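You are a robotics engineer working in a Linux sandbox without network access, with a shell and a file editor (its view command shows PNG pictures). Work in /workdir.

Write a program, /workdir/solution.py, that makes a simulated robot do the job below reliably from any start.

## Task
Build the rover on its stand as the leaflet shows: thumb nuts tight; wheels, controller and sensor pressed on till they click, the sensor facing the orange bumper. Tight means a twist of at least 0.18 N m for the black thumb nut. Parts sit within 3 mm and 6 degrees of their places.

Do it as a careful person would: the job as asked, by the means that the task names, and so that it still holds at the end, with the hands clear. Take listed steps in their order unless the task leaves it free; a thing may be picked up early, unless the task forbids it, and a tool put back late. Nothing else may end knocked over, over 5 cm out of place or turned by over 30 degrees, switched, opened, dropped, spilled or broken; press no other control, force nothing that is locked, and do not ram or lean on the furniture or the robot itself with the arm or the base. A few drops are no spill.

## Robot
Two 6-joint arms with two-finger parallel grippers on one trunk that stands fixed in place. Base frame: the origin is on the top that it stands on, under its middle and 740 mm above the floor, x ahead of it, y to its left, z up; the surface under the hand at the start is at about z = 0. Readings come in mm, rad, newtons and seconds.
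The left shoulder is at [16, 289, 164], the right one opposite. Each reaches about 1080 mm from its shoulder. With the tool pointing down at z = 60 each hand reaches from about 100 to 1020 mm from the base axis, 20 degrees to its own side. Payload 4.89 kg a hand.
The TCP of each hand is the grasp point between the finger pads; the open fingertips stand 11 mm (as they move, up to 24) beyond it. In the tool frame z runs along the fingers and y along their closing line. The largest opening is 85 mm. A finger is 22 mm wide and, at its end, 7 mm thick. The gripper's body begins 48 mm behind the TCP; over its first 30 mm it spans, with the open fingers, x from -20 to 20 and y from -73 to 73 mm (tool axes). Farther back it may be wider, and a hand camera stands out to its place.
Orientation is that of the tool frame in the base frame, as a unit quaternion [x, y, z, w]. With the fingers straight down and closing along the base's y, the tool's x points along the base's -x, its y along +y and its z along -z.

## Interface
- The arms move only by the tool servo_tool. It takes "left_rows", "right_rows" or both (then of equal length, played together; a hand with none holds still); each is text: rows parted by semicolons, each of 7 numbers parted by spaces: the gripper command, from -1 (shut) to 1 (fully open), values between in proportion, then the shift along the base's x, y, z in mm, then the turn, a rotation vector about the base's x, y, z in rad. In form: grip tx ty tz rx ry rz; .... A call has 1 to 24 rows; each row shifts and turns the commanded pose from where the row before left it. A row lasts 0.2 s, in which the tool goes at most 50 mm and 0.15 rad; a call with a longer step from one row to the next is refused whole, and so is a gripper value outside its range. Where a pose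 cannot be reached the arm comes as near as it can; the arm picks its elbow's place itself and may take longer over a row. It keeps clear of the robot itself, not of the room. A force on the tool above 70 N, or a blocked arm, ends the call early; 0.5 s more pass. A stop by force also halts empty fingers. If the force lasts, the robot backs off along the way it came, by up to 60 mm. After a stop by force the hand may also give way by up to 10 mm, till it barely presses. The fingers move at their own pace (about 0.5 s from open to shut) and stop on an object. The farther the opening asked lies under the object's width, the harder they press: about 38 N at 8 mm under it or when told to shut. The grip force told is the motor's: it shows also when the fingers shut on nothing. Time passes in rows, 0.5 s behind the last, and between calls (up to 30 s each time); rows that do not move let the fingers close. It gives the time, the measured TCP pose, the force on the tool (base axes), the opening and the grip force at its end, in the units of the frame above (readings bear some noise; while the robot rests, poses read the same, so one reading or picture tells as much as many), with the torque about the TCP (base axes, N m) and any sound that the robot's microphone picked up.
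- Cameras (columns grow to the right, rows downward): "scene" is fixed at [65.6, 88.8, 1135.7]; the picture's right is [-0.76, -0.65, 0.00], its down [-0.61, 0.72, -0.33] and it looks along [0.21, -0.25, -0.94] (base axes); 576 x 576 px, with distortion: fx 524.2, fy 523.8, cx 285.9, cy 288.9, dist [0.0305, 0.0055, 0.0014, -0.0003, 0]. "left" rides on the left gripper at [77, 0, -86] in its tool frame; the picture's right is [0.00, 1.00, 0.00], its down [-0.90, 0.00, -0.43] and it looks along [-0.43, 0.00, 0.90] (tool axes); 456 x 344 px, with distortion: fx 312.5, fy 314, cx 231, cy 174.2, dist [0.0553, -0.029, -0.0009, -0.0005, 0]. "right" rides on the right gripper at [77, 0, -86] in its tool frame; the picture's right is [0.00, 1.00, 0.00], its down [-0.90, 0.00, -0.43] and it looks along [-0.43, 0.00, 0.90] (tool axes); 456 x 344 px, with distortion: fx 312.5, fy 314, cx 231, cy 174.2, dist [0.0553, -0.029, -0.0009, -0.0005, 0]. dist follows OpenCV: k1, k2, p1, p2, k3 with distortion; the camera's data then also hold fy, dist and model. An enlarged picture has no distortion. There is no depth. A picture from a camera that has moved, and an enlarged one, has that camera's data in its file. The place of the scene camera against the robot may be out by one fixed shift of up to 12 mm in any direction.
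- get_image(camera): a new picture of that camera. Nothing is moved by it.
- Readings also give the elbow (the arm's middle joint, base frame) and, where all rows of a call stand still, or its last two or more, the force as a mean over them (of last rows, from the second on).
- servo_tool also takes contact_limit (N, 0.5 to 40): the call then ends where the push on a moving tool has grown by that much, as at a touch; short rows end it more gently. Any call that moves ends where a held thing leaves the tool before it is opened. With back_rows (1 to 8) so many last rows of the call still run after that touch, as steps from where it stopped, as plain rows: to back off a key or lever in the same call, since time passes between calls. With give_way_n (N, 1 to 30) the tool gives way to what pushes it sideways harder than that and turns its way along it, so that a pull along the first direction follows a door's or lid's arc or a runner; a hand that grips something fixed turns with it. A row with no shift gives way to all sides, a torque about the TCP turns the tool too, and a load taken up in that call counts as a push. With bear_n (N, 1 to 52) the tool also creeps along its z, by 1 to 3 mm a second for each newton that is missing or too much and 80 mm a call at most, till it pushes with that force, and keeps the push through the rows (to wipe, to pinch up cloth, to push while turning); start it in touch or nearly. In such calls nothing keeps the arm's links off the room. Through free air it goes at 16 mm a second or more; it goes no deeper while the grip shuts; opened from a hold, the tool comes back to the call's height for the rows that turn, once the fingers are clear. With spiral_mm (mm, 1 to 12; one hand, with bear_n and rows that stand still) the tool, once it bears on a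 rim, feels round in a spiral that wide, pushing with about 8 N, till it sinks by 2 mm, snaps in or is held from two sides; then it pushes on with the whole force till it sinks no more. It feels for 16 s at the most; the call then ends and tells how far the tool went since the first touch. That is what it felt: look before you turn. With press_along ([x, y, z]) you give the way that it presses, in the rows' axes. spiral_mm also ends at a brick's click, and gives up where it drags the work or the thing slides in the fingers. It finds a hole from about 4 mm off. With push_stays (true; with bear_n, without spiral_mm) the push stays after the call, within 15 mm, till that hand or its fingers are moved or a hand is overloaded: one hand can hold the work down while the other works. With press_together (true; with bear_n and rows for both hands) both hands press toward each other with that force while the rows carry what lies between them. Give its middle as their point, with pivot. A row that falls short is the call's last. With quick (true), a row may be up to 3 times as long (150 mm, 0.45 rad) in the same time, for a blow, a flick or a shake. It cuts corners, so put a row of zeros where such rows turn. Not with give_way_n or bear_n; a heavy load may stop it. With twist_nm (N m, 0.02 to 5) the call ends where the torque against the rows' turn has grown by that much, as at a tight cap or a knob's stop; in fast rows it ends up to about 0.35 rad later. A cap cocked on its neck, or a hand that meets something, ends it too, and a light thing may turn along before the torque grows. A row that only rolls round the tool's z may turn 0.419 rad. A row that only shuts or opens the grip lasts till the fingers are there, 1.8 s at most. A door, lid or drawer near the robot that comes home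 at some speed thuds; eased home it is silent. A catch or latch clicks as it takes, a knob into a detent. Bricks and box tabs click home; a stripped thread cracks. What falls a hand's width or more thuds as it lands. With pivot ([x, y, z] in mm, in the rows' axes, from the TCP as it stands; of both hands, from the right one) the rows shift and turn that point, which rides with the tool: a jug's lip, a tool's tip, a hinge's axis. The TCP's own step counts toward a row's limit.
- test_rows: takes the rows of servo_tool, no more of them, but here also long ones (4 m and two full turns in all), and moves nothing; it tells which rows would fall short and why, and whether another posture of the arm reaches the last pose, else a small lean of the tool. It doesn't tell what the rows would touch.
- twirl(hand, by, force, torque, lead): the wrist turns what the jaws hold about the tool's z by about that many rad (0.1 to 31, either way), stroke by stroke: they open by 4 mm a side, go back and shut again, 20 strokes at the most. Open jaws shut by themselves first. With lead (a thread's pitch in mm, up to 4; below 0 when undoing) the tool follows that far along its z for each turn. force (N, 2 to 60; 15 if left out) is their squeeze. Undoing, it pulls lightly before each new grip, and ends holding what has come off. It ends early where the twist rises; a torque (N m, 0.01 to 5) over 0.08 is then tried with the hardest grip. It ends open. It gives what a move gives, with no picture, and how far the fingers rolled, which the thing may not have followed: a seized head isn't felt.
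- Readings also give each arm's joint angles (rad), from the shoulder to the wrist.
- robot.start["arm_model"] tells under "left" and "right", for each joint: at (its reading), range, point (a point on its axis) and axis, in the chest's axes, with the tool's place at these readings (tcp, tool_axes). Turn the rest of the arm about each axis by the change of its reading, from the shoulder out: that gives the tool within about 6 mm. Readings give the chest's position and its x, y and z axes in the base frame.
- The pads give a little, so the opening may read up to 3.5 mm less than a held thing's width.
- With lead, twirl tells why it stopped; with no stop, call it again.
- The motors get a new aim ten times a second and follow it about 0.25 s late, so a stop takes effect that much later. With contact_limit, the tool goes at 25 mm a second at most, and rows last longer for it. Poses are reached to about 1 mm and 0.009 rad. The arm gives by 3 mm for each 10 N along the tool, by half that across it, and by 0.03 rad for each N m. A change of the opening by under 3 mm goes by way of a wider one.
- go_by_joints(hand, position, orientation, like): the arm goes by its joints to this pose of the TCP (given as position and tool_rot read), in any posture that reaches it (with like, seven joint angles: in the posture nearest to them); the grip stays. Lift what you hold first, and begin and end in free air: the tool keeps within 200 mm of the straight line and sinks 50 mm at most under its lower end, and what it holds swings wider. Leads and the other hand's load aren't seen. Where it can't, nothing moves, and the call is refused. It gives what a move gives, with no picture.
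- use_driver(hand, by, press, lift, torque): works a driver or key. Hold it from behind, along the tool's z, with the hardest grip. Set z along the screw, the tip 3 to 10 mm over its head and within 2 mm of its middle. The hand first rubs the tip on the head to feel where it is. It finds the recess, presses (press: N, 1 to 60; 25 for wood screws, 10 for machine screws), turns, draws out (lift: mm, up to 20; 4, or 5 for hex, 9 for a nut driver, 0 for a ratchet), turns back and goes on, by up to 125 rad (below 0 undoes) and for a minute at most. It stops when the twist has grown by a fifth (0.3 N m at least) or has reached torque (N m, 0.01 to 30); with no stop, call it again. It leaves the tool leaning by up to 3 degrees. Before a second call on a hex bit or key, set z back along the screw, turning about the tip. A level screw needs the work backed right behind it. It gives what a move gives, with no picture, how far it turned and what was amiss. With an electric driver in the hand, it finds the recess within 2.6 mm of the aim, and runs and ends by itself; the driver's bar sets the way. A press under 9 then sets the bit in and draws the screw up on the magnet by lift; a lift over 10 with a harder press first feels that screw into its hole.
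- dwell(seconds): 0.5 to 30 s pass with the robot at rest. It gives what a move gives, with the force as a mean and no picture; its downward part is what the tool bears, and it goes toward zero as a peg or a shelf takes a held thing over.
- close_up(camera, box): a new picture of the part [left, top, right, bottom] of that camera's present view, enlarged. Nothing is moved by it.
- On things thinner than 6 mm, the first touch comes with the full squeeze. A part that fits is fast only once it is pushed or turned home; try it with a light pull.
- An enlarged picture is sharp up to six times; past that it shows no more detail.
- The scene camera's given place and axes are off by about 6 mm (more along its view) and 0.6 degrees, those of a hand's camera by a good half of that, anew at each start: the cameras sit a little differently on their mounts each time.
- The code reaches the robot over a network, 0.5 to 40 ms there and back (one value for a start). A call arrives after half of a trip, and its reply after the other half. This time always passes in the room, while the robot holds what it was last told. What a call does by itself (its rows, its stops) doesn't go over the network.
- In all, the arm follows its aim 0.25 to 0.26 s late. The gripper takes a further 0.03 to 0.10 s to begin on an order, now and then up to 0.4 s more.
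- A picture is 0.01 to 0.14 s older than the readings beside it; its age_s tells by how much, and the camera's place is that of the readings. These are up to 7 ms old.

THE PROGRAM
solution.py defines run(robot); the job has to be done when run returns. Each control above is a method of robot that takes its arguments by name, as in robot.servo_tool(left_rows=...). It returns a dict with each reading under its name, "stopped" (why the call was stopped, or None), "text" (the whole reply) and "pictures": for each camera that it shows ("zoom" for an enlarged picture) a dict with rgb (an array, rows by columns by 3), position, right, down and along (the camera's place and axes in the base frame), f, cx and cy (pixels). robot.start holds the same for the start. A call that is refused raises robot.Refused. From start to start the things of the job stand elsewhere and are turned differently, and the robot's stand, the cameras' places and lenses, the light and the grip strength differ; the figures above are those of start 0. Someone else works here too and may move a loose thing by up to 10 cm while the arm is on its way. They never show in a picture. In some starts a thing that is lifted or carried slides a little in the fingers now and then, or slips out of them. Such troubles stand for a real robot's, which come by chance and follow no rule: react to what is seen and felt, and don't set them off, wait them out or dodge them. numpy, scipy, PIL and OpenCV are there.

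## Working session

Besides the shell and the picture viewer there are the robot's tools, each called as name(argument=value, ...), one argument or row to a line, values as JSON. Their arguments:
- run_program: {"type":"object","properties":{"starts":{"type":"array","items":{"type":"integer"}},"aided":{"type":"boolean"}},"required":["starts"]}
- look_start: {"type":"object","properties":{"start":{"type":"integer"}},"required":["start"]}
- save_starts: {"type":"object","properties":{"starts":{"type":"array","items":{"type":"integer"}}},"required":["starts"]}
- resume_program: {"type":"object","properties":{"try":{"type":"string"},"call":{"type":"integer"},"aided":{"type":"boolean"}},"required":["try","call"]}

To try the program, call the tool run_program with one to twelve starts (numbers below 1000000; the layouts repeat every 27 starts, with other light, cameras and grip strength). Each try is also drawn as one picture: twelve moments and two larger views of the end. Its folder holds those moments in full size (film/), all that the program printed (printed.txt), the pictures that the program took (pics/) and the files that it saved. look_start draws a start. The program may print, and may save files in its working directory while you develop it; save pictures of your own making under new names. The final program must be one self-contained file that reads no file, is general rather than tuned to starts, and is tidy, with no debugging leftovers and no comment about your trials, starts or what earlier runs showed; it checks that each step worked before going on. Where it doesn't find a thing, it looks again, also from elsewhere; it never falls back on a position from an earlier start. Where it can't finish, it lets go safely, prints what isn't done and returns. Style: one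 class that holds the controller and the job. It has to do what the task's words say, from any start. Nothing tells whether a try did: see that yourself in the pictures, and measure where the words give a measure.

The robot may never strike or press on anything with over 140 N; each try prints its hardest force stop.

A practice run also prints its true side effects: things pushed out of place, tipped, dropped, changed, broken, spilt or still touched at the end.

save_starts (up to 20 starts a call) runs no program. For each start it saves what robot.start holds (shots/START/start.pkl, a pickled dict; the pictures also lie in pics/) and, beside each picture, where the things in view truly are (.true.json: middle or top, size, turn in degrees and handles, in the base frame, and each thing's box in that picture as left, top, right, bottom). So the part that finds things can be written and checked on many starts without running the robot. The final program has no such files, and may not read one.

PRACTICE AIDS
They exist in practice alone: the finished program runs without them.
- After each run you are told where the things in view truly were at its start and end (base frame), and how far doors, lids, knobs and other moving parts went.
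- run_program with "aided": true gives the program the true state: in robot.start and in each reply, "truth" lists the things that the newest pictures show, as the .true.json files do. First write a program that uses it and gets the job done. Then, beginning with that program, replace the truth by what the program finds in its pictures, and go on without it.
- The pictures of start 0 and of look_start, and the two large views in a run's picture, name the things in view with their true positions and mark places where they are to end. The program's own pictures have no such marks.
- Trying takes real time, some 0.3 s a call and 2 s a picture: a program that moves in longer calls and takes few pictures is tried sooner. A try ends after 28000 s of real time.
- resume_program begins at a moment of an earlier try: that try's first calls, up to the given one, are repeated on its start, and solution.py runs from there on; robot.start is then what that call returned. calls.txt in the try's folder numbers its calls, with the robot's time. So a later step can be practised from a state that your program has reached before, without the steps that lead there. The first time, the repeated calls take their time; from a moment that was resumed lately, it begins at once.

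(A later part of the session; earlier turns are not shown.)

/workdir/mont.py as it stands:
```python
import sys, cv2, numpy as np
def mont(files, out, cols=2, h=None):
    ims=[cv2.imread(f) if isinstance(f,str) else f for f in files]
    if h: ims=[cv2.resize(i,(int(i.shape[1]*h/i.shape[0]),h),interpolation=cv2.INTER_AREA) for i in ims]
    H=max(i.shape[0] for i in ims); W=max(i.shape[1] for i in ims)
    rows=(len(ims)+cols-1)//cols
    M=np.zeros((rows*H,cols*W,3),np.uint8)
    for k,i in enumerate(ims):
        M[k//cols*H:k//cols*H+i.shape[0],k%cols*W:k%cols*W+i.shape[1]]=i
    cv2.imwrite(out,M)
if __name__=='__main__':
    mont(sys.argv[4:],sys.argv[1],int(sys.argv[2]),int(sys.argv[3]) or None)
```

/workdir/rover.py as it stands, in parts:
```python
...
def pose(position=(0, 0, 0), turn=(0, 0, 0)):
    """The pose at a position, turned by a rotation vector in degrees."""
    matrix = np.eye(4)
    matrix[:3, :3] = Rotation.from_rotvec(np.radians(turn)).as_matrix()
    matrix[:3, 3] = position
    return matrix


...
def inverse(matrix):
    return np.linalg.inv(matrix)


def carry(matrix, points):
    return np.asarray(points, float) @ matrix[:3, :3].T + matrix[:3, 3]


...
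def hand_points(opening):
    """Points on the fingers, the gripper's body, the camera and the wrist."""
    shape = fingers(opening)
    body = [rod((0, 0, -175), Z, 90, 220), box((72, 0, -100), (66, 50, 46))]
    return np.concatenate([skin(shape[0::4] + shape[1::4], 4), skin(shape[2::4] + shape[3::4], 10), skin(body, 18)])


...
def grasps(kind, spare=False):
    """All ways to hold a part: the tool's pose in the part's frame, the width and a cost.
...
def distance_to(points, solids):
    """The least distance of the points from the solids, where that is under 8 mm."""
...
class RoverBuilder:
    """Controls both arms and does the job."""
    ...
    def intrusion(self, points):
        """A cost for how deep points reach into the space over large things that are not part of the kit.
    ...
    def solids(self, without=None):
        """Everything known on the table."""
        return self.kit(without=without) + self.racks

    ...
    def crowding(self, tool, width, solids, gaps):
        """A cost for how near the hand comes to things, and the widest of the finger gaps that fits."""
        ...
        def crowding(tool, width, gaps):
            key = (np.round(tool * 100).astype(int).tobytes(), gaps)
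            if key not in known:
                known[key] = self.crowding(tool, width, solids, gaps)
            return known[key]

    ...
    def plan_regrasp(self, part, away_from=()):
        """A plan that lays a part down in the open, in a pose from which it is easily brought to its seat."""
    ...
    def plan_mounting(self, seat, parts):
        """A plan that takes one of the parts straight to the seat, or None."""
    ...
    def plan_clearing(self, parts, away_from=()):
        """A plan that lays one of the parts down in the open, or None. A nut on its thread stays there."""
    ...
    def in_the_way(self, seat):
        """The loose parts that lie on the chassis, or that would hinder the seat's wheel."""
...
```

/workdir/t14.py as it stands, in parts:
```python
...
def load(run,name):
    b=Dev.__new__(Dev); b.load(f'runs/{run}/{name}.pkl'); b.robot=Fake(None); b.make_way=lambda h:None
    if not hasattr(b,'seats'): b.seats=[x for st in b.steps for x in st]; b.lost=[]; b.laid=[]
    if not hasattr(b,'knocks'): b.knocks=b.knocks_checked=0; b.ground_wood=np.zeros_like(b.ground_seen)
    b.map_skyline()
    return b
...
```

```bash
cd /workdir && cat src/e_job.py | sed -n 340,640p
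```

```text
        guess, tool_axes = view.tool @ plan.grip, view.tool[:3, :3]
        fit = fit_pose([view], SHAPES[kind], guess, (0.3, 0.4, 0.1, 0.1, 0.3, 0.3), (1.5, 1, 0.8), tool_axes)
        for shift, turn in product((0 * Z, 3 * Z, 4 * X, -4 * X), (0, -7, 7)):
            if fit.agreement > 0.85:
                break
            start = view.tool @ pose(shift + 12 * Z, turn * Y) @ pose(-12 * Z) @ plan.grip
            rival = fit_pose([view], SHAPES[kind], start, (3, 0.4, 3, 0.2, 6, 0.3), (4, 2.5, 1.5, 1, 0.8), tool_axes)
            plausible = rival.shown > 0.7 * fit.shown and length((rival.pose - guess)[:3, 3]) < 8
            if plausible and rival.agreement > fit.agreement + 0.08:
                fit = rival
        self.trace("grip", view, kind, fit, guess)
        if fit.agreement < 0.55 or length(turn_between(fit.pose, likeliest([view], kind, fit).pose)) > 45:
            return False
        plan.part.pose, plan.grip = fit.pose, inverse(view.tool) @ fit.pose
        return True

    def bring(self, plan, target):
        """Carries the held part to a pose; tells whether it got there."""
        hand, end = plan.hand, target @ inverse(plan.grip)
        for _ in range(2):
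            route = next((route for route in self.carrying_routes(plan, self.aim[hand], end)
                          if self.reachable(hand, route)), None)
            knocks = self.knocks
            arrived = route is not None and self.knocks < KNOCK_LIMIT and self.follow(hand, route)
            if self.knocks > knocks:
                self.move(hand, shifted(self.aim[hand], 30 * Z), 5, contact_limit=8)
            self.rest()
            if not self.holds(plan):
                return False
            if arrived:
                return True
        return False

    def lay_down(self, plan, target):
        """Sets the held part down on the mat; tells whether the hand is then empty."""
        hand = plan.hand
        if not self.bring(plan, shifted(target, (14 + plan.fall) * Z)):
            return self.held is None
        sure = self.check_grip(plan)
        above = shifted(target, (6 + plan.fall) * Z) @ inverse(plan.grip)
        if self.move(hand, above, 4, contact_limit=6):
            self.move(hand, shifted(above, -7.5 * Z), 2, contact_limit=5)
        self.release(plan)
        plan.part.pose = target
        self.laid.append(target)
        if not sure:
            self.lose(hand, plan.part, target[:3, 3])
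        return True

    def put_back(self, plan):
        """Lays the held part down on the mat, so that it can be gripped anew."""
        for target, plan.fall, plan.release in islice(self.resting_places(plan), 6):
            if self.lay_down(plan, target):
                return
        self.let_go(plan.hand)
        self.lose(plan.hand, plan.part, self.aim[plan.hand][:3, 3])

    def resting_places(self, plan):
        """Yields poses in which the held part can be laid down, each with its fall and the opening that frees it."""
        kind, hold = plan.part.kind, SimpleNamespace(tool=inverse(plan.grip), width=plan.width)
        spots, solids = self.free_spots(plan.part), self.solids()
        if not spots:
            return
        lying, costs = lying_poses(kind, spots, range(0, 360, 15) if KINDS[kind].round else (0,))
        tools = lying @ hold.tool
        (falls,), (fall_costs,) = self.falls([hold], tools[None])
        tipping = np.array([self.off_upright(kind, up) for up in lying[:, 2, :3]])
        costs += self.strain(plan.hand, tools) + fall_costs + tipping / 20
        for _ in range(60):
            best = costs.argmin()
            if costs[best] == np.inf:
                return
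            cost, release = self.crowding(shifted(tools[best], falls[best] * Z), plan.width, solids, (8, 4))
            if cost < 15:
                yield lying[best], falls[best], release
            costs += np.where(alike(tools, tools[best], 8, 8), np.inf, 2.0 * alike(tools, tools[best]))

    def let_go(self, hand):
        """Lowers what the hand holds till it touches something, and opens the fingers."""
        self.move(hand, shifted(self.aim[hand], -self.aim[hand][2, 3] * Z), 5, contact_limit=5)
        self.set_fingers(hand, min(self.reading[f"{hand}_opening"] + 8, OPEN))
        self.held = None
        self.withdraw(hand, 70)

    # ------------------------------------------------------------ mounting parts

    def mount(self, plan, seat):
        """Takes the held part to its seat and fastens it there; tells whether it then sits right."""
        hand = plan.hand
        if seat.kind == "nut" and not plan.begun:
            plan.target = turned(plan.target, (100 - self.roll(hand, plan.target @ plan.hold)) * Z)
        where = inverse(self.chassis) @ plan.target
        if not plan.begun and not self.bring(plan, shifted(plan.target, -(seat.entry + 10) * plan.way)):
            self.failed_grips.append((hand, plan.part.pose @ plan.hold))
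            return False
        for attempt in range(3):
            if attempt or not plan.begun:
                if not self.check_grip(plan):
                    break
                self.check_chassis(hand)
                plan.target = self.chassis @ where
                ready = shifted(plan.target, -(seat.entry + 2.5) * plan.way) @ inverse(plan.grip)
                self.move(hand, ready, 4)
                self.rest()
                self.settle(hand, ready, plan.way, 0.45)
            if not self.holds(plan):
                return False
            if seat.kind == "nut":
                if plan.begun or self.start_nut(plan, seat, attempt > 0):
                    return self.finish(plan, seat, self.screw_on(plan, seat))
            elif self.click_on(plan) if seat.kind in CLICK_FORCES else self.set_in(plan, seat):
                return self.finish(plan, seat, True)
            if not self.holds(plan):
                return False
            self.ease(plan)
            if not any(self.advance(plan, self.gap(plan) - seat.entry - 10, 2, contact_limit=4) for _ in range(2)):
                return self.holds(plan) and self.finish(plan, seat, self.gap(plan) < 2.5)
        return False

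    def gap(self, plan):
        """How far the held part still is from its target."""
        return (plan.target @ inverse(plan.grip) - self.read_pose(plan.hand))[:3, 3] @ plan.way

    def push(self, plan):
        """The force with which the hand presses along the plan's way."""
        return -np.dot(self.reading[f"{plan.hand}_force"], plan.way)

    def advance(self, plan, by, step, **options):
        return self.move(plan.hand, shifted(self.aim[plan.hand], by * plan.way), step, **options)

    def ease(self, plan):
        """Takes the push off the part."""
        if self.push(plan) > 2.5:
            self.advance(plan, (1 - self.push(plan)) / ARM_STIFFNESS, 2)

    def feel_in(self, plan, force):
        """Lets the held part feel round for its way in."""
        self.follow(plan.hand, [self.aim[plan.hand]], bear_n=force, spiral_mm=4, press_along=list(plan.way))
        self.lose_track(plan.hand)
        self.trace_state(plan, "spiral")

    def fit_in(self, plan, beyond, force):
        """Moves the held part into its seat, feeling for the way if it lands on a rim."""
        for _ in range(2):
            if self.gap(plan) > 2.5 - beyond and not self.dropped(plan):
                if self.advance(plan, self.gap(plan) + beyond, force / 4, contact_limit=force) or self.gap(plan) < 2.5:
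                    break
        self.trace_state(plan, "in")
        if self.gap(plan) > 2.5 and not self.dropped(plan):
            self.feel_in(plan, max(force, 8))

    def set_in(self, plan, seat):
        """Sets the held part into its seat; tells whether it got well past the rim."""
        self.fit_in(plan, 3, 12)
        return self.gap(plan) < min(seat.entry / 2, 5) and not self.dropped(plan)

    def click_on(self, plan):
        """Presses the held part on, a little harder each time, till it is heard to click."""
        self.sounds = []
        self.fit_in(plan, 0, 6)
        for _ in range(14):
            if any("snap" in sound or "click" in sound for sound in self.sounds):
                return True
            if self.dropped(plan) or abs(self.gap(plan)) > 4 or self.push(plan) > CLICK_FORCES[plan.part.kind]:
                break
            self.advance(plan, 0.8, 1)
            self.trace_state(plan, "push")
        return False

    def start_nut(self, plan, seat, feel):
        """Sets the held thumb nut on its stud and gives it half a turn; tells whether it stays in line."""
        hand, stud = plan.hand, plan.target[:3, 3]
        self.advance(plan, self.gap(plan) - seat.entry, 1.5, contact_limit=8)
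        self.trace_state(plan, "touch")
        self.follow(hand, [self.aim[hand]], bear_n=5)
        if feel:
            self.feel_in(plan, 8)
            stud = carry(self.true_pose(hand), plan.grip[:3, 3])
        self.trace_state(plan, "bear")
        turns = [pose(stud, 8.4 * row * plan.way) @ pose(-stud) @ self.aim[hand] for row in range(1, 25)]
        self.follow(hand, turns, bear_n=5, twist_nm=0.15)
        self.lose_track(hand)
        miss = carry(self.true_pose(hand), plan.grip[:3, 3]) - plan.target[:3, 3]
        self.trace_state(plan, "started %s" % miss)
        return length(np.cross(miss, plan.way)) < 2.5 and not self.dropped(plan)

    def screw_on(self, plan, seat):
        """Turns a started thumb nut till it is tight; tells whether it was then far enough down."""
        hand, gap = plan.hand, np.clip(self.gap(plan), 0, seat.entry)
        self.set_fingers(hand, plan.release)
        square = turned(self.true_pose(hand), swing(self.aim[hand][:3, 2], plan.way))
        square[:3, 3] = (plan.target @ plan.hold)[:3, 3] - gap * plan.way
        self.move(hand, square, 3)
        self.settle(hand, square, plan.way, 0.5)
        for twist in (NUT_TWISTS[0],) * 3 + (NUT_TWISTS[1],):
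            self.take(self.robot.twirl(hand=hand, by=31, lead=THREAD_PITCH, torque=twist))
            self.lose_track(hand)
            gap -= THREAD_PITCH * self.reading["fingers rolled"] / (2 * np.pi)
            self.trace_state(plan, "twirl %s" % self.reading["fingers rolled"])
            if self.reading["stopped"]:
                return "torque asked" in self.reading["stopped"] and gap < 2
        return False

    def finish(self, plan, seat, fast):
        """Lets go of a part and checks by eye that it sits in its place."""
        hand, part = plan.hand, plan.part
        self.ease(plan)
        self.release(plan)
        self.set_fingers(hand, OPEN)
        where = self.chassis @ seat.where
        view = self.among_things(self.picture(hand, carry(where, SKINS[seat.kind])), part)
        fit = fit_pose([view], SHAPES[seat.kind], where, (1, 1, 0.5, 1, 1, 1))
        self.trace("seat", view, seat.kind, fit, where)
        if not fast or fit.agreement < 0.66 or length(fit.pose[:3, 3] - where[:3, 3]) > 2.5:
            self.lose(hand, part, where[:3, 3])
            part = next((each for each in self.loose(seat.kind) if self.begun(each, seat)), None)
            if not fast or part is None or self.begun(part, seat)[0] > 2:
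                return False
        part.seat, part.quality, seat.part = seat, MOUNTED, part
        return True

    def fit_to_go_on(self):
        """Whether time is left and, if an arm has knocked against something, the chassis is still on its stand."""
        if self.reading["time_s"] > TIME_LIMIT or self.knocks >= KNOCK_LIMIT:
            print("The work has taken too long or met too many obstacles.")
            return False
        if self.knocks > self.knocks_checked:
            self.knocks_checked = self.knocks
            if not any(self.check_chassis(hand) for hand in islice(self.look_round(self.chassis[:3, 3], 300), 3)):
                print("The chassis is no longer seen on its stand.")
                return False
        return True

    def fill(self, seat):
        """Gets a part into the seat, turning it over or clearing others away if need be; tells whether that worked."""
        examined, self.laid = False, []
        for _ in range(24):
            if not self.fit_to_go_on() or not (self.loose(seat.kind) or self.search(seat.kind)):
                return False
            self.find_lost()
            self.map_skyline()
            parts = ([part for part in self.loose(seat.kind) if self.begun(part, seat)]
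                     or self.in_the_way(seat) or self.loose(seat.kind))
            plan = self.plan_mounting(seat, [part for part in parts if part.kind == seat.kind])
            detour = self.plan_detour(plan)
            if plan and not detour:
                if self.pick(plan) and self.mount(plan, seat):
                    return True
            else:
                parts.sort(key=lambda part: self.off_upright(part.kind, part.pose[2, :3]))
                plan = detour or self.plan_clearing(parts)
                if plan is None and not examined:
                    examined = True
                    for part in parts:
                        self.examine(part.kind, part.pose[:3, 3])
                    continue
                plan = plan or self.plan_clearing(self.neighbours(parts), parts)
                if plan is None:
                    return False
                if self.pick(plan):
                    self.lay_down(plan, plan.target)
            if self.held is not None:
                self.put_back(plan)
        return False

    # ------------------------------------------------------------ the job

    def build(self):
        """Does the leaflet's steps in their order, as far as they work."""
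        if not self.survey():
            print("The chassis could not be found and measured.")
            return
        for seat in self.seats:
            if not self.fill(seat):
                return

    def run(self):
        """Builds the rover, takes the hands clear and reports what is left undone."""
        try:
            self.build()
        except Exception as error:
            print(f"The work was stopped by {error!r}.")
        try:
            for hand in sorted(set(HANDS) - self.parked):
                if self.held is not None and self.opening[hand] < OPEN:
                    self.let_go(hand)
                self.park(hand)
        except self.robot.Refused as refusal:
            print(f"The hands could not be taken clear: {refusal}")
        undone = [seat.name for seat in self.seats if seat.part is None]
        print(f"Not done: {', '.join(undone)}." if undone else "The rover is built.")

    def trace(self, *a):
        pass

    trace_locate = trace_state = trace


def run(robot):
    RoverBuilder(robot).run()
```

```bash
cd /workdir && grep -v '^$' runs/037_start32/printed.txt | tail -30 | cut -c1-220; ls runs/037_start32 runs/037_start32/pics | tail -60
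```

```text
[412]   grip o26 a0.92 s0.74 [ 0.27 -0.25  0.07] [ 0.03 -0.38  0.  ]
[412]   chassis o27 a0.78 s0.48 [ 0.39 -0.42  0.  ] [ 0.   -0.   -0.03]
[423]    in gap 0.0 [-87.7 -33.   37.6] F [0.5, 0.0, 0.6] T [-0.01, -0.02, 0.02] o 14.6 33.8
[427]   seat o28 a0.95 s0.96 [0.22 0.36 0.23] [-0.26 -0.4  -0.  ]
[427] DONE front left spacer
[427] PLAN spacer right cost 2.0 from [ 419. -221.   11.] lean 0 0 roll -7 -21 tcp [-0.   0.  25.8] w 15 29 23
[434]   sight o29 a0.98 s1.00 [-0.47  0.49  0.  ] [ 0.01 -0.01  0.  ]
[449] FORCED DROP spacer [249. -92.  88.]
A spacer is not where it should be; looking for it.
[452] SEARCH spacer [233.27 -52.94  94.92]
[454]   weigh spacer [245. -67.  55.] 44 0.62
[454]   weigh spacer [205. -24.  85.] 73 0.25
[454]   weigh spacer [264.  -8.  75.] 64 0.25
[454]   weigh spacer [ 264. -103.   75.] 64 0.25
[454]   weigh spacer [374. -22.  71.] 60 0.25
[458]   weigh spacer [245. -67.  55.] 44 0.77
[458]   weigh spacer [269. -12.  75.] 63 0.25
[458]   weigh spacer [ 270. -107.   75.] 64 0.25
[458]   weigh spacer [ 298. -121.   11.] 0 0.44
[458]   weigh spacer [325. -12.  75.] 64 0.25
[470]   locate spacer o30 [245.82 -67.86  50.18 -66.5  -69.9  -67.64] up [1.   0.   0.02] a0.95 s0.94 335
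[470]   found spacer [245.8 -67.9  50.2] 0.95
[502]   locate spacer o33 [245.61 -67.87  50.59 -67.92 -70.02 -65.61] up [ 1.   -0.03 -0.01] a0.94 s0.89 318
[502]   found spacer [245.6 -67.9  50.6] 0.94
[502] PLAN nut right cost 0.3 from [184.  25.   9.] lean 0 0 roll 68 -1 tcp [-0.   0.  20.3] w 26 40 34
[523]   sight o36 a0.95 s0.87 [-0.31 -1.16 -0.01] [0.01 0.01 0.  ]
[536]   grip o37 a0.94 s0.90 [-0.28 -0.3  -0.01] [-0.01 -0.   -0.  ]
[541] FAILED front right spacer
[541] SAVED fail call 518
cpu 106.364296134
466_zoom.json
466_zoom.png
469_zoom.json
469_zoom.png
474_zoom.json
474_zoom.png
480_zoom.json
480_zoom.png
483_zoom.json
483_zoom.png
486_zoom.json
486_zoom.png
489_zoom.json
489_zoom.png
492_zoom.json
492_zoom.png
502_zoom.json
502_zoom.png
503_zoom.json
503_zoom.png
504_zoom.json
504_zoom.png
505_zoom.json
505_zoom.png
506_zoom.json
506_zoom.png
507_zoom.json
507_zoom.png
511_zoom.json
511_zoom.png
512_zoom.json
512_zoom.png
513_zoom.json
513_zoom.png
514_zoom.json
514_zoom.png
515_zoom.json
515_zoom.png
516_zoom.json
516_zoom.png
520_zoom.json
520_zoom.png
524_zoom.json
524_zoom.png
528_zoom.json
528_zoom.png
533_zoom.json
533_zoom.png
537_zoom.json
537_zoom.png
541_zoom.json
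541_zoom.png
547_zoom.json
547_zoom.png
550_zoom.json
550_zoom.png
553_zoom.json
553_zoom.png
559_zoom.json
559_zoom.png
```

```bash
cd /workdir && ls runs/037_start32 | head -80 | tr '\n' ' '; python3 mont.py tmp/m.png 3 400 runs/037_start32/pics/{511,512,513,514,515,516}_zoom.png; cat t14.py; cat t50.py
```

```text
calls.txt fail.pkl film film.png grip10.pkl grip14.pkl grip18.pkl grip22.pkl grip26.pkl grip37.pkl grip6.pkl loc2.pkl loc30.pkl loc33.pkl o001.jpg o002.jpg o003.jpg o004.jpg o005.jpg o006.jpg o007.jpg o008.jpg o009.jpg o010.jpg o011.jpg o012.jpg o013.jpg o014.jpg o015.jpg o016.jpg o017.jpg o018.jpg o019.jpg o020.jpg o021.jpg o022.jpg o023.jpg o024.jpg o025.jpg o026.jpg o027.jpg o028.jpg o029.jpg o030.jpg o031.jpg o032.jpg o033.jpg o034.jpg o035.jpg o036.jpg o037.jpg pics printed.txt solution.py survey.pkl from dev import *
import time
class Fake:
    class Refused(Exception): pass
    def __init__(s,st): s.start=st
    def test_rows(s,**k): return {'text':''}
def load(run,name):
    b=Dev.__new__(Dev); b.load(f'runs/{run}/{name}.pkl'); b.robot=Fake(None); b.make_way=lambda h:None
    if not hasattr(b,'seats'): b.seats=[x for st in b.steps for x in st]; b.lost=[]; b.laid=[]
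    if not hasattr(b,'knocks'): b.knocks=b.knocks_checked=0; b.ground_wood=np.zeros_like(b.ground_seen)
    b.map_skyline()
    return b
if __name__=='__main__':
    b=load('021_start11','step0')
    m=min(b.loose('motor'),key=lambda p:length(p.pose[:3,3]-(257,120,11))); 
    views,kind,old=pickle.load(open('runs/021_start11/loc6.pkl','rb')); m.pose=levelled('motor',old.pose)
    t=time.time(); print(b.plan_mounting(b.seats[4],[m])); print(time.time()-t); b.plan_clearing([m]); print(time.time()-t)
    b=load('021_start0','step3')
    for kind,seat in (('nut',10),('wheel',14),('spacer',5),('sensor',19),('controller',18),('battery',0),('motor',1)):
      if not b.loose(kind):
        for s in b.seats:
            if s.kind==kind: s.part.seat=None; s.part.pose=shifted(resting(kind,Z),(0,900,0)); s.part=None
      for up in STABLE_UPS[kind]:
        p=b.loose(kind)[0]; keep=p.pose; p.pose=shifted(resting(kind,up,40),(400,-300,0)); t=time.time(); print(kind,up)
        if not b.plan_mounting(b.seats[seat],[p]):
            pl=b.plan_clearing([p]); print('    ->',pl.target[2,:3] if pl else None)
        print('   %.1fs'%(time.time()-t)); p.pose=keep
      if kind=='controller': b=load('021_start0','survey')
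from t14 import *
import glob, rover, sys, importlib.util
sp=importlib.util.spec_from_file_location('old','tmp/final_034.py'); old=importlib.util.module_from_spec(sp); sp.loader.exec_module(old)
def sim(run,use_old):
    b=load(run,'survey'); b.log=lambda *a:None
    if use_old: b.crowding=old.RoverBuilder.crowding.__get__(b); b.intrusion=old.RoverBuilder.intrusion.__get__(b); b.plan_regrasp=old.RoverBuilder.plan_regrasp.__get__(b)
    out=[]
    for seat in b.seats:
        b.map_skyline(); txt=''
        for _ in range(3):
            parts=b.loose(seat.kind)
            p=b.plan_mounting(seat,parts)
            if p: break
            p=b.plan_clearing(parts)
            if p is None: break
            txt+='REGRASP(%.1f %s->%s) '%(p.cost,p.part.pose[:3,3].round(),p.target[:3,3].round()); p.part.pose=p.target; p=None
        if p is None: out.append(seat.name+' NONE '+txt); break
        out.append('%s %s%s %.1f lean %.0f %.0f r%.0f z%.1f'%(seat.name,txt,p.hand,p.cost,angle((p.part.pose@p.hold)[:3,2],-Z),angle((p.target@p.hold)[:3,2],-Z),np.hypot(*p.hold[:2,3]),p.hold[2,3]))
        p.part.seat,p.part.quality,seat.part=seat,MOUNTED,p.part
    return out
for run in sys.argv[1:]:
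    t=time.time()
    try: a,c=sim(run,True),sim(run,False)
    except Exception as e: print(run,'ERR',repr(e)); continue
    print(run,len(a),len(c),'%.0fs'%(time.time()-t),flush=True)
    for x,y in zip(a,c):
        if x!=y or 'NONE' in y: print('   ',x,' => ',y,flush=True)
```

View /workdir/tmp/m.png

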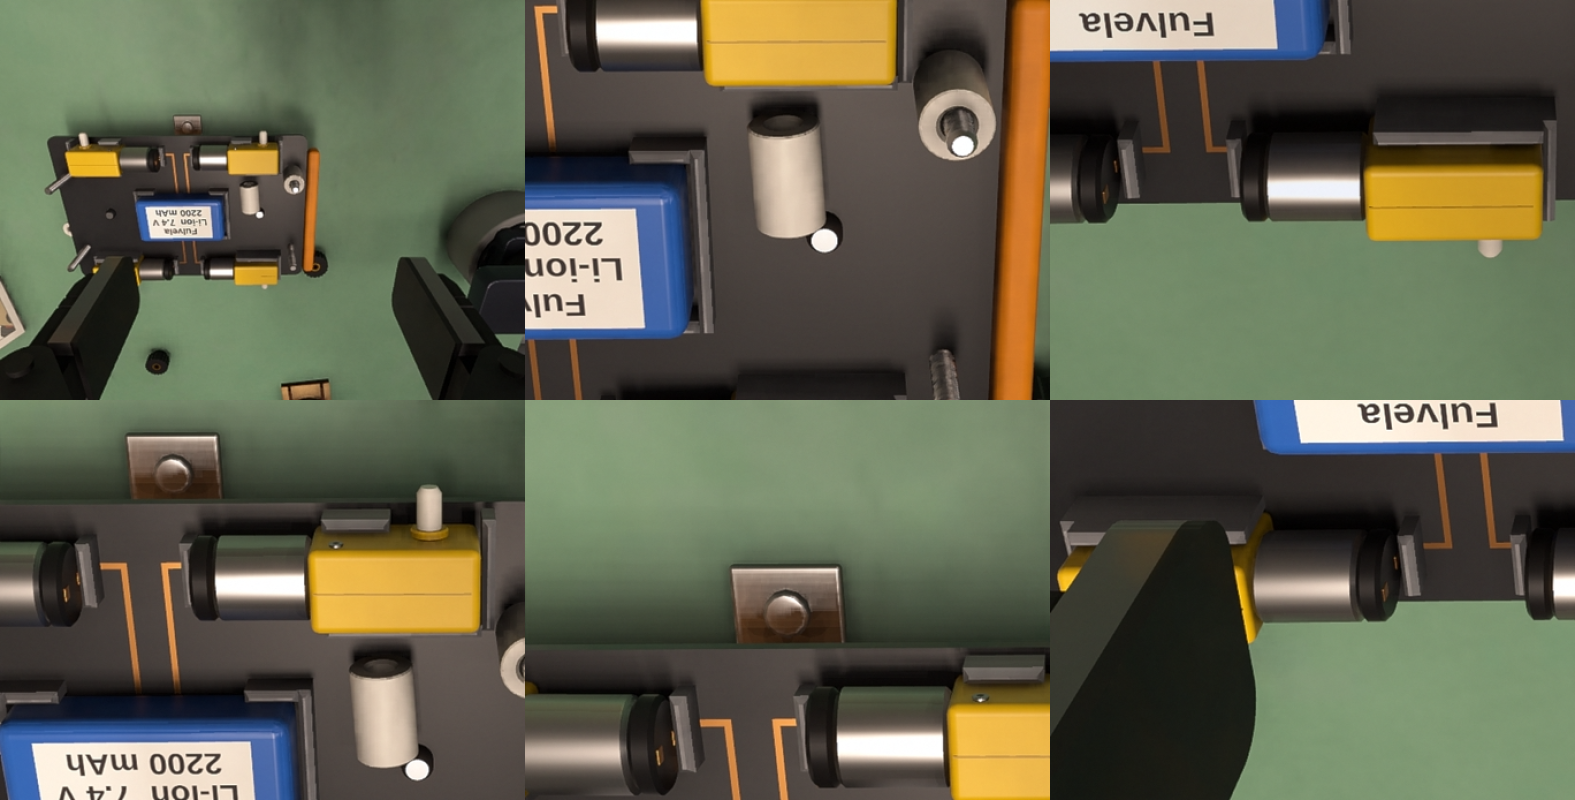

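```bash
cd /workdir && cat > t57.py <<'E'
from t14 import *
import rover, sys, importlib.util
sp=importlib.util.spec_from_file_location('old','tmp/final_034.py'); old=importlib.util.module_from_spec(sp); sp.loader.exec_module(old)
for use_old in (True,False):
    b=load('037_start32','fail')
    if use_old: b.crowding=old.RoverBuilder.crowding.__get__(b); b.intrusion=old.RoverBuilder.intrusion.__get__(b); b.plan_regrasp=old.RoverBuilder.plan_regrasp.__get__(b)
    seat=b.seats[6]
    parts=b.in_the_way(seat); print([(p.kind,p.pose[:3,3].round()) for p in parts])
    print(use_old,b.plan_mounting(seat,parts) is not None, b.plan_clearing(parts) is not None)
p=parts[0]; solids=b.solids(without=p)
print((inverse(b.chassis)@p.pose).round(2))
for spare in (False,True):
  res=[]
  for h in grasps('spacer',spare=spare):
    tool=p.pose@h.tool
    if -tool[2,2]<0.45: continue
    shut=carry(tool,hand_points(h.width))
    res.append((round(distance_to(carry(tool,hand_points(h.width+6)),solids),1),round(distance_to(shut,solids),1),h.width,h.tool[:3,3].round(1),tool[:3,2].round(2),tool[:3,1].round(2)))
  res.sort(key=lambda r:-r[0])
  print(spare,len(res))
  for r in res[:8]: print(r)
E
python3 t57.py; sed -n 1,249p src/b_kit.py
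```

```text
[('spacer', array([246., -68.,  51.]))]
True False False
[('spacer', array([246., -68.,  51.]))]
False False False
[[ -0.     1.    -0.06 -54.71]
 [ -0.     0.06   1.   -16.29]
 [  1.     0.     0.     6.75]
 [  0.     0.     0.     1.  ]]
False 492
(np.float64(0.3), np.float64(0.9), 15, array([21. , -5.6,  0. ]), array([ 0.26,  0.01, -0.97]), array([-0.96, -0.05, -0.26]))
(np.float64(0.3), np.float64(0.9), 15, array([21. , -5.6,  0. ]), array([ 0.26,  0.01, -0.97]), array([0.96, 0.05, 0.26]))
(np.float64(-0.2), np.float64(1.9), 15, array([ 22.3,  -0. , -12.9]), array([-0.03,  0.5 , -0.87]), array([-1.  , -0.06, -0.  ]))
(np.float64(-0.2), np.float64(1.9), 15, array([ 22.3,  -0. , -12.9]), array([-0.03,  0.5 , -0.87]), array([1.  , 0.06, 0.  ]))
(np.float64(-1.0), np.float64(-0.3), 15, array([21.7, -5.8, -1.7]), array([ 0.26, -0.24, -0.93]), array([-0.96, -0.05, -0.26]))
(np.float64(-1.0), np.float64(-0.3), 15, array([21.7, -5.8, -1.7]), array([ 0.26, -0.24, -0.93]), array([0.96, 0.05, 0.26]))
(np.float64(-1.0), np.float64(0.1), 15, array([21. , -0. , -5.6]), array([-0.01,  0.26, -0.97]), array([-1.  , -0.06, -0.  ]))
(np.float64(-1.0), np.float64(0.1), 15, array([22.5, -0. ,  1.7]), array([-0.01,  0.26, -0.97]), array([-1.  , -0.06, -0.  ]))
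True 1398
(np.float64(0.3), np.float64(0.9), 15, array([21. , -5.6,  0. ]), array([ 0.26,  0.01, -0.97]), array([-0.96, -0.05, -0.26]))
(np.float64(0.3), np.float64(-0.7), 15, array([21. , -5.6,  7.5]), array([ 0.26,  0.01, -0.97]), array([-0.96, -0.05, -0.26]))
(np.float64(0.3), np.float64(-1.1), 15, array([21. , -5.6, 14. ]), array([ 0.26,  0.01, -0.97]), array([-0.96, -0.05, -0.26]))
(np.float64(0.3), np.float64(0.9), 15, array([21. , -5.6,  0. ]), array([ 0.26,  0.01, -0.97]), array([0.96, 0.05, 0.26]))
(np.float64(0.3), np.float64(-0.7), 15, array([21. , -5.6,  7.5]), array([ 0.26,  0.01, -0.97]), array([0.96, 0.05, 0.26]))
(np.float64(0.3), np.float64(-1.1), 15, array([21. , -5.6, 14. ]), array([ 0.26,  0.01, -0.97]), array([0.96, 0.05, 0.26]))
(np.float64(-0.0), np.float64(0.9), 15, array([21. , -5.6, -7.5]), array([ 0.26,  0.01, -0.97]), array([-0.96, -0.05, -0.26]))
(np.float64(-0.0), np.float64(0.9), 15, array([21. , -5.6, -7.5]), array([ 0.26,  0.01, -0.97]), array([0.96, 0.05, 0.26]))

# ---------------------------------------------------------------- the kit

PLATE_HEIGHT = 44.0
CORNERS = list(product(SIDES, SIDES))
STUDS = [np.array([89.0 * a, 34.0 * b, 0]) for a, b in CORNERS]

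# The chassis' frame lies in the middle of the plate's top, with x pointing away from the bumper.
CHASSIS = [box((0, 0, -2), (200, 130, 4), "plate"), box((-104.6, 0, 3), (8.6, 110, 13.5), "orange", 2.5)]
for a, b in CORNERS:
    CHASSIS += [
        box((4.7 * a, 28.5 * b, 0), (2, 45, 0.1), "copper"), box((17 * a, 50.6 * b, 0), (26, 2, 0.1), "copper"),
        rod((89 * a, 34 * b, 16), Z, 6, 32, "steel", 0.7),
        box((28.5 * a, 20.6 * b, 3.5), (13, 3, 7)), box((36.1 * a, 11 * b, 3.5), (3, 22, 7)),
        box((61 * a, 39 * b, 6.5), (36, 3, 13)), box((79.1 * a, 50.5 * b, 6.5), (3, 26, 13)),
        box((50.5 * a, 62.1 * b, 5), (15, 3, 10)), box((11.6 * a, 50.6 * b, 3.5), (3, 15, 7))]
STAND = [box((0, 0, -24), (150, 60, 40)), box((0, 0, -41), (170, 100, 6)), box((0, 0, -42), (22, 142, 4))]
STAND += [rod((61 * side, 0, 2), Z, 6, 4) for side in SIDES]
RACK = [box((0, 0, 3), (60, 60, 6))] + [box((20 * side, 0, 9), (4, 60, 6)) for side in SIDES]

# The frame of each part lies in the middle of its main body.
SHAPES = {
    "chassis": CHASSIS,
    "battery": [box((0, 0, 0), (68, 37, 19), "blue", 3), box((0, 0, 9.5), (50, 28, 0.1), "white")],
    "motor": [box((13, 0, 0), (36.8, 18.8, 21.8), "yellow", 1.6), rod((-15.8, 0, 0), X, 18.7, 20.8, "steel", 1.2),
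              rod((-28.8, 0, 0), X, 18.1, 5.2, "black", 1.2), rod((20.5, 14.55, 0), Y, 5.2, 10.3, "white")],
    "spacer": [rod((0, 0, 0), Z, 14.9, 22.7, "grey")]
    + [rod((0, 0, 11.35 * side), Z, size, thick, paint) for side in SIDES
       for size, thick, paint in ((14.9, 0.1, "white"), (6.6, 0.2, "hole"))],
    "deck": [box((0, 0, 0), (200, 130, 4), "brown"), box((0, 0, 2), (200, 130, 0.1), "wood"),
             box((-27, 0, 22), (22, 22, 40), "black", 1.5), box((-27, 0, 46), (10, 10, 8), "grey")]
    + [rod(stud + 2 * Z, Z, 7.5, 0.2, "hole") for stud in STUDS]
    + [box((36, 30.1 * side, 5), (47.2, 3, 6), "black") for side in SIDES]
    + [box((36 + 22.1 * a, 24 * b, 5), (3, 9, 6), "black") for a, b in CORNERS],
    "nut": [rod((0, 0, 3.75), Z, 26, 10.5, "black", 0.8), rod((0, 0, -5.25), Z, 16, 7.5, "black"),
            rod((0, 0, 9), Z, 9, 0.1, "brass"), rod((0, 0, 9), Z, 6.6, 0.2, "hole"),
            rod((0, 0, -9), Z, 8, 0.1, "hole")],
    "wheel": [rod((0, 0, 0), Z, 56, 18, "black", 3), rod((0, 0, -11), Z, 11, 4, "red")]
    + [rod((0, 0, 9 * side), Z, 44, 0.1, "red") for side in SIDES],
    "controller": [box((0, 0, 0), (56, 40, 17), "green", 1), box((0, 2.6, 8.5), (15.4, 15.4, 0.1), "black")],
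    "sensor": [box((0, 0, 0), (22, 46, 28), "teal", 1)]
    + [rod((15.2, 12.5 * side, 3), X, 16, 8.4, "steel", 0.8) for side in SIDES],
}

# ups: the part's axes that point up as it usually lies. marks: the paints by which it is spotted and
# the radius of that patch. round: it is the same all round its z axis.
Kind = namedtuple("Kind", "count ups marks radius round")
KINDS = {
    "chassis": Kind(1, [Z], ["orange"], 10, False),
    "deck": Kind(1, [Z], ["wood"], 60, False),
    "battery": Kind(1, [Z], ["blue"], 30, False),
    "motor": Kind(4, [Z, -Z], ["yellow"], 15, False),
    "sensor": Kind(1, [Z], ["teal"], 18, False),
    "controller": Kind(1, [Z], ["green"], 26, False),
    "wheel": Kind(4, [X], ["black", "red"], 24, True),
    "nut": Kind(4, [Z], ["black"], 14, True),
    "spacer": Kind(4, [Z], ["white"], 8, True),
}
SKINS = {kind: skin(shape, 5) for kind, shape in SHAPES.items()}

# Pictures are balanced so that the mat has this colour. A paint is a range of log(red / green),
# of log(blue / green) and of log brightness, and the weight of its evidence.
MAT_COLOUR = np.array([90.0, 108.0, 78.0])
PAINTS = {
    "mat": (-0.24, -0.08, -0.38, -0.22, 3.5, 5.2, 1),
    "plate": (0.02, 0.15, -0.2, -0.04, 3.1, 4.8, 0.5),
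    "orange": (0.42, 1.0, -3.5, -0.6, 3.6, 5.2, 2),
    "copper": (0.1, 0.4, -0.5, -0.25, 3.7, 5.5, 1),
    "steel": (-0.1, 0.14, -0.33, -0.04, 3.3, 5.6, 0.5),
    "blue": (-2.0, -0.15, 0.15, 1.2, 3.2, 5.0, 1.5),
    "white": (0.03, 0.17, -0.25, -0.05, 4.7, 5.6, 1.5),
    "grey": (-0.08, 0.12, -0.34, -0.05, 3.7, 5.2, 0.5),
    "yellow": (0.08, 0.36, -3.5, -0.72, 3.4, 5.2, 1.5),
    "black": (-0.03, 0.25, -0.4, 0.0, 2.0, 4.15, 1),
    "hole": (-0.2, 0.9, -1.5, 0.0, 2.0, 4.4, 0.5),
    "brass": (0.1, 0.32, -0.85, -0.45, 4.0, 5.4, 3),
    "wood": (0.22, 0.38, -0.65, -0.38, 4.2, 5.4, 1),
    "brown": (0.2, 0.6, -1.0, -0.25, 2.5, 4.8, 0.5),
    "red": (0.45, 3.0, -0.8, 0.05, 2.5, 4.8, 1.5),
    "green": (-2.5, -0.3, -1.0, -0.3, 3.0, 4.9, 1.5),
    "teal": (-2.5, -0.33, -0.17, 0.08, 3.2, 5.1, 1.5),
}

# Where a part can be held: the point between the pads, their closing line, the width there and
# half the size of the patch that they can touch.
GRIPS = {
    "battery": [((0, 0, 0), Y, 37, (31, 0, 6.5)), ((0, 0, 0), X, 68, (0, 15, 6.5)), ((0, 0, 0), Z, 19, (31, 15, 0))],
    "motor": [((0, 0, 0), X, 63, (0, 6, 6)), ((13, -4, 0), Z, 22, (15, 4, 0))]
    + [((-17.5, 0, 0), np.roll(heading(a), 1), 18.7, (8, 0, 0)) for a in (0, 20, 90, 160)],
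    "spacer": [((0, 0, 0), heading(a), 15, (0, 0, 11)) for a in range(0, 180, 15)],
    "deck": [((-27, 0, 18), X, 22, (0, 10, 16)), ((-27, 0, 18), Y, 22, (10, 0, 16))],
    "nut": [((0, 0, 3), heading(a), 26, (0, 0, 4.5)) for a in range(0, 180, 15)],
    "wheel": [((0, 0, z), heading(a), 56, (0, 0, 2.5)) for a in range(0, 180, 15) for z in (3.5, -3.5)],
    "controller": [((0, 0, 0), Y, 40, (27, 0, 7.5)), ((0, 0, 0), X, 56, (0, 19, 7.5)), ((0, 0, 0), Z, 17, (27, 19, 0))],
    "sensor": [((0, 0, 2), Y, 46, (10, 0, 11)), ((0, 0, 0), Z, 28, (10, 22, 0)), ((4.2, 0, 3), X, 30.4, (0, 12, 5))],
}
# More of them, for a part that has fallen into a narrow place.
SPARE_GRIPS = {
    "motor": [((21.5, 0, 0), Y, 18.8, (8, 0, 9.5)), ((21.5, 0, 0), Z, 22, (8, 8, 0))]
    + [((-17.5, 0, 0), np.roll(heading(a), 1), 18.7, (12, 0, 0)) for a in (45, 70, 110, 135)],
    "spacer": [((0, 0, 0), Z, 23, (5.5, 5.5, 0))],
    "nut": [((0, 0, 0), Z, 18, (5.5, 5.5, 0))],
    "wheel": [(19 * heading(a), Z, 18, (4, 4, 0)) for a in range(0, 360, 45)],
}
# How far the fingertips may go past that point, the firmest hold first.
GRIP_DEPTHS = {"wheel": (12, 7, 2), "sensor": (8, 4, 0)}
USUAL_DEPTHS = (6, 2, -2)
# The axes that can point up when a part is laid down on the mat.
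ALL_AXES = [X, Y, Z, -X, -Y, -Z]
STABLE_UPS = {"battery": ALL_AXES, "motor": [Z, -Z, Y], "spacer": [Z, -Z, X], "deck": [Z], "nut": [Z, -Z, X],
              "wheel": [X, Z, -Z], "controller": ALL_AXES, "sensor": [Z, -Z, X, Y, -Y]}

# Turns after which a part still has nearly the same outline.
LOOKALIKES = {"battery": [180 * X], "motor": [90 * X, 180 * X, -90 * X], "nut": [180 * X], "controller": [180 * X],
              "sensor": [180 * X, 180 * Y, 180 * Z]}

# The parts that click home, and the push in newtons that they may be given.
CLICK_FORCES = {"wheel": 12, "controller": 22, "sensor": 22}
# The twists in N m to which a thumb nut is turned: the second is for a grip too weak for the first.
NUT_TWISTS = (0.26, 0.21)
THREAD_PITCH = 1.0


def seat(name, kind, where, entry, way=-Z):
    """A part's place on the chassis; it goes in along way and is guided over the last entry mm."""
    return SimpleNamespace(name=name, kind=kind, where=where, way=way, entry=entry, part=None)


def leaflet():
    """The seats in the order of the leaflet's steps."""
    corners = [(("rear" if a > 0 else "front") + (" right" if b > 0 else " left"), a, b) for a, b in CORNERS]
    return [
        seat("battery", "battery", pose(9.5 * Z), 7),
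        *(seat(f"{name} motor", "motor", axes(b * Y, a * b * Z, (45.5 * a, 50.55 * b, 11)), 13)
          for name, a, b in corners),
        *(seat(f"{name} spacer", "spacer", pose((89 * a, 34 * b, 11.5)), 32) for name, a, b in corners),
        seat("deck", "deck", pose(25 * Z), 9),
        *(seat(f"{name} thumb nut", "nut", pose((89 * a, 34 * b, 36)), 5) for name, a, b in corners),
        *(seat(f"{name} wheel", "wheel", axes(b * Z, b * Y, (66 * a, 75.3 * b, 11)), 9, -b * Y)
          for name, a, b in corners),
        seat("controller", "controller", pose((36, 0, 35.5), 90 * Z), 6),
        seat("sensor", "sensor", pose((-27, 0, 81), 180 * Z), 8),
    ]


def same_poses(kind, where):
    """The poses in which a part looks and fits as it does in the given one."""
    spins = range(0, 360, 15) if KINDS[kind].round else (0, 180) if kind in ("battery", "controller") else (0,)
    flips = (0, 180) if kind == "spacer" else (0,)
    return [where @ pose(turn=flip * X) @ pose(turn=spin * Z) for flip in flips for spin in spins]


# ---------------------------------------------------------------- the hands

HANDS = {"left": 1, "right": -1}
OPEN = 85.0
ARM_STIFFNESS = 2.8
SHOULDER_HEIGHT, WRIST_OFFSET, WRIST_LINK, WRIST_LENGTH = 164.0, 133.0, 100.0, 242.0
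JOINT_RADIUS = 85.0
HAND_BALLS = [((0, 0, -60), 55), ((0, 0, -150), 55), ((0, 0, -242), 50), ((77, 0, -100), 25),
              ((0, 50, -20), 15), ((0, -50, -20), 15)]
DOWN = axes(Y, -Z)
CAMERA_MOUNT = axes(unit(np.array([-0.9027, 0, -0.4303])), unit(np.array([-0.4303, 0, 0.9027])), (77, 0, -86))


def fingertip(opening):
    """How far the fingertips stand beyond the TCP."""
    return np.interp(opening, (0, 20, 40, 62, 85), (24, 23.7, 22.3, 18.4, 11))


def fingers(opening):
    tip, half = fingertip(opening), opening / 2
    return [box((0, side * y, tip - back), size) for side in SIDES for y, back, size in (
        (half + 3.75, 19, (22, 7.5, 38)), (half + 9, 26, (14, 8, 24)),
        (half + 14, 48, (28, 28, 22)), (38.75, 73, (40, 66.5, 28)))]


@lru_cache(maxsize=None)
def hand_points(opening):
    """Points on the fingers, the gripper's body, the camera and the wrist."""
    shape = fingers(opening)
    body = [rod((0, 0, -175), Z, 90, 220), box((72, 0, -100), (66, 50, 46))]
    return np.concatenate([skin(shape[0::4] + shape[1::4], 4), skin(shape[2::4] + shape[3::4], 10), skin(body, 18)])


def lowest_point(holds, tools):
    """The height of the hand's lowest point; tools has a row of poses for each hold."""
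    widths, lowest = np.array([hold.width for hold in holds]), np.full(tools.shape[:2], np.inf)
    for width in set(widths):
        points, rows = hand_points(width), tools[widths == width][..., 2, :]
        heights = (rows @ np.r_[point, 1] for point in points[ConvexHull(points).vertices])
        lowest[widths == width] = reduce(np.minimum, heights)
    return lowest


@lru_cache(maxsize=None)
def grasps(kind, spare=False):
    """All ways to hold a part: the tool's pose in the part's frame, the width and a cost.

    Slanted fingers can also take it by a corner of their pads, which keeps them off the mat.
    Spare holds are less firm: they may be shallow, or near an edge of the pads.
    """
    result, grid = [], np.array(list(product(np.linspace(-1, 1, 9), repeat=3)))
    grips = GRIPS[kind] + (SPARE_GRIPS.get(kind, []) if spare else [])
    for (centre, closing, width, patch), side, slant in product(grips, SIDES, range(0, 360, 15)):
        approach = carry(pose(turn=slant * closing), X if abs(closing[2]) > 0.01 else Z)
        places = [(depth, 0, 0.8 * rank) for rank, depth in enumerate(GRIP_DEPTHS.get(kind, USUAL_DEPTHS))]
        places += [(2.5, 7.5 * corner, 2.0) for corner in SIDES if slant % 90]
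        if spare:
            places = [(depth, aside, (abs(aside) - depth + 6) / 4)
                      for depth in (6, 2, -2, -5.5) for aside in (0, -7.5, 7.5, -14, 14)]
        for depth, aside, cost in places:
            tips = axes(side * closing, approach, centre) @ pose((aside, 0, depth))
            touched = carry(inverse(tips), centre + grid * patch)
            touched = touched[(abs(touched[:, 0]) < 10.3) & (touched[:, 2] < -0.7)]
            tool = backed(tips, fingertip(width))
            if (len(touched) and length(np.ptp(touched, axis=0)) > 3.5
                    and distance_to(carry(tool, hand_points(width + 2)), SHAPES[kind]) > 0.4):
                out_of_sight = max(0, -inverse(tool)[0, 3]) / 40
                edge_on = kind == "wheel" and abs(unit(carry(tool, CAMERA_MOUNT[:3, 3]))[2]) < 0.3
                result.append(SimpleNamespace(tool=tool, width=width, cost=cost + out_of_sight + 3 * edge_on))
    return result


def pointing(yaw, pitch=0.0, position=(0, 0, 0)):
    """A tool pose with the fingers down; a pitch of 25 degrees makes the camera look straight down."""
    return pose(position, yaw * Z) @ DOWN @ pose(turn=pitch * Y)


def aimed(target, reach, yaw, pitch):
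    """The tool pose from which the camera looks at a point from the given distance."""
    tool = pointing(yaw, pitch)
    return shifted(tool, target - carry(tool @ CAMERA_MOUNT, reach * Z))


def backed(tool, by):
    return tool @ pose(-by * Z)


def distance_to(points, solids):
    """The least distance of the points from the solids, where that is under 8 mm."""
    least = 8.0
    low, high = points.min(0), points.max(0)
    for solid in solids:
        centre, extent = solid.frame[:3, 3], abs(solid.frame[:3, :3]) @ solid.half + 8
        if (centre + extent > low).all() and (centre - extent < high).all():
            near = points[(abs(points - centre) < extent).all(1)]
            least = distance(solid, near).min(initial=least)
    return least
```

```bash
cd /workdir && cp -r src tmp/src_037 && grep -n "(14, 6)\|(8, 4)\|crowding" src/*.py dev.py && sed -n 1,60p src/d_ctrl.py && cat ed.py final.sh build.sh
```

```text
src/e_job.py:4:    def crowding(self, tool, width, solids, gaps):
src/e_job.py:44:        def crowding(tool, width, gaps):
src/e_job.py:47:                known[key] = self.crowding(tool, width, solids, gaps)
src/e_job.py:55:                at_pick, opening = crowding(picks[k], holds[k].width, (14, 6))
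src/e_job.py:59:                    at_place, release = crowding(places[k, t], holds[k].width, (8, 4))
src/e_job.py:271:        cost, self.opening[hand] = self.crowding(tool, plan.width, self.solids(without=part), (14, 6))
src/e_job.py:412:            cost, release = self.crowding(shifted(tools[best], falls[best] * Z), plan.width, solids, (8, 4))

# ---------------------------------------------------------------- the robot and the job

CELL = 5.0
GROUND = np.concatenate([pixel_grid(np.arange(-150, 800, CELL), np.arange(-750, 750, CELL)),
                         np.zeros((300, 190, 1))], -1)
# How far ahead and to the side parts are looked for, and how far the hands may go.
WORK_AREA = (620.0, 560.0)
HAND_LIMITS = (640.0, 660.0)
# A shelf overhangs the bench: farther ahead than this, the wrist stays below this height.
SHELF_AHEAD, SHELF_HEIGHT = 530.0, 560.0
# Where the left hand waits, and where its upper arm then stands; the right one waits opposite.
PARKING, PARKED_UPPER_ARM = (500.0, 590.0, 340.0), (138.0, 312.0)
CLUTTER_HEIGHT = 280.0
LOOSE_HEIGHT = 62.0
# Clutter farther ahead than the arms' feet may be a stock bin of this height.
BINS_AHEAD, BIN_HEIGHT = 170.0, 80.0
RACK_HEIGHT = 12.0
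# The robot's time in seconds after which the job is given up, and the knocks after which it is.
TIME_LIMIT, KNOCK_LIMIT = 7000.0, 4
FULL_FRAME = (0, 0, 456, 344)
# How well a part must be seen to count as surely known; a mounted one ranks above all that is seen.
SURE, MOUNTED = 0.74, 2.0
# How far behind a grip the hand stops for a last look at the part.
LOOK_BACK = 85.0
# A few points of the space that the wrist passes through as the hand comes in from there.
WRIST_SWEEP = [(32 * a, 32 * b, -back) for a, b in CORNERS for back in (200, 285, 285 + LOOK_BACK)]
NEIGHBOURHOOD = 120.0
# The cost of a plan above which a way round is looked for.
AWKWARD = 22.0
# The places of the left hand's camera for a look over the table, and the tool's pitch there.
LOOKOUTS = [(240, 90, 28), (420, 100, 18), (400, 390, 18), (240, 300, 32), (170, 160, 42)]
# The point on the chassis that the camera looks at, its distance, and the tool's yaw and pitch.
CALIBRATION_VIEWS = [(0, 0, 270, 50, 10), (30, -80, 250, 0, 0), (20, 90, 260, 0, 30), (-60, 0, 230, -70, 25),
                     (70, 0, 240, -90, -20), (0, 0, 260, -135, 5), (0, 0, 300, -60, 15), (0, 0, 330, 20, -15),
                     (0, 0, 250, -110, 30)]


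def cells(points):
    """The index of the ground cells under the points."""
    index = np.round((points[..., :2] - GROUND[0, 0, :2]) / CELL).astype(int)
    return index[..., 1].clip(0, GROUND.shape[0] - 1), index[..., 0].clip(0, GROUND.shape[1] - 1)


def cheapest_path(cost, start, end):
    """Closely spaced points on a smooth path over the ground that keeps a map of costs low."""
    cost = cost[::2, ::2]
    ids = np.arange(cost.size).reshape(cost.shape)
    pairs = ((ids[:, :-1], ids[:, 1:], 1), (ids[:-1], ids[1:], 1),
             (ids[:-1, :-1], ids[1:, 1:], 1.41), (ids[1:, :-1], ids[:-1, 1:], 1.41))
    a, b = (np.concatenate([pair[k].ravel() for pair in pairs]) for k in (0, 1))
    lengths = np.concatenate([np.full(pair[0].size, pair[2]) for pair in pairs])
    graph = sparse.coo_matrix((lengths * (cost.flat[a] + cost.flat[b]), (a, b)), (cost.size, cost.size))
    first, last = (ids[tuple(index // 2 for index in cells(point))] for point in (start, end))
    onward = dijkstra(graph, directed=False, indices=last, return_predecessors=True)[1]
    nodes = [first]
    while nodes[-1] != last:
        nodes.append(onward[nodes[-1]])
    corners = np.array([start, *GROUND[::2, ::2].reshape(-1, 3)[nodes[1:-1]], end]) * (1, 1, 0)
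    smooth = ndimage.gaussian_filter1d(np.pad(corners, ((8, 8), (0, 0)), "reflect", reflect_type="odd"), 2, axis=0)
import re
def sub(f,a,b,n=1):
    p='/workdir/'+f; s=open(p).read()
    assert s.count(a)>=1,('missing',a[:60])
    assert n==0 or s.count(a)==n,('count',s.count(a),a[:60])
    open(p,'w').write(s.replace(a,b))
def func(f,name,new):
    """replace a top-level function or method by name"""
    p='/workdir/'+f; s=open(p).read()
    m=re.search(r'^( *)def %s\(.*?(?=^\s*\n(?:\1(?:def |@|# ---|class )| {0,%d}\S)|\Z)'%(name,0),s,re.S|re.M); assert m,name
    open(p,'w').write(s[:m.start()]+new.strip('\n')+'\n'*bool(new.strip())+s[m.end():])
#!/bin/sh
cd /workdir && ./build.sh && python3 - <<'PY'
import re
s=open('rover.py').read()
s=s.replace('''
    def trace(self, *a):
        pass

    trace_locate = trace_state = trace
''','')
s=re.sub(r'^ *self\.trace\w*\(.*\n','',s,flags=re.M)
assert 'trace' not in s
open('final.py','w').write(s); compile(s,'final.py','exec'); print(len(s.split('\n')),'lines; longest',max(map(len,s.split('\n'))))
PY
#!/bin/sh
cd /workdir && cat src/*.py > rover.py
```

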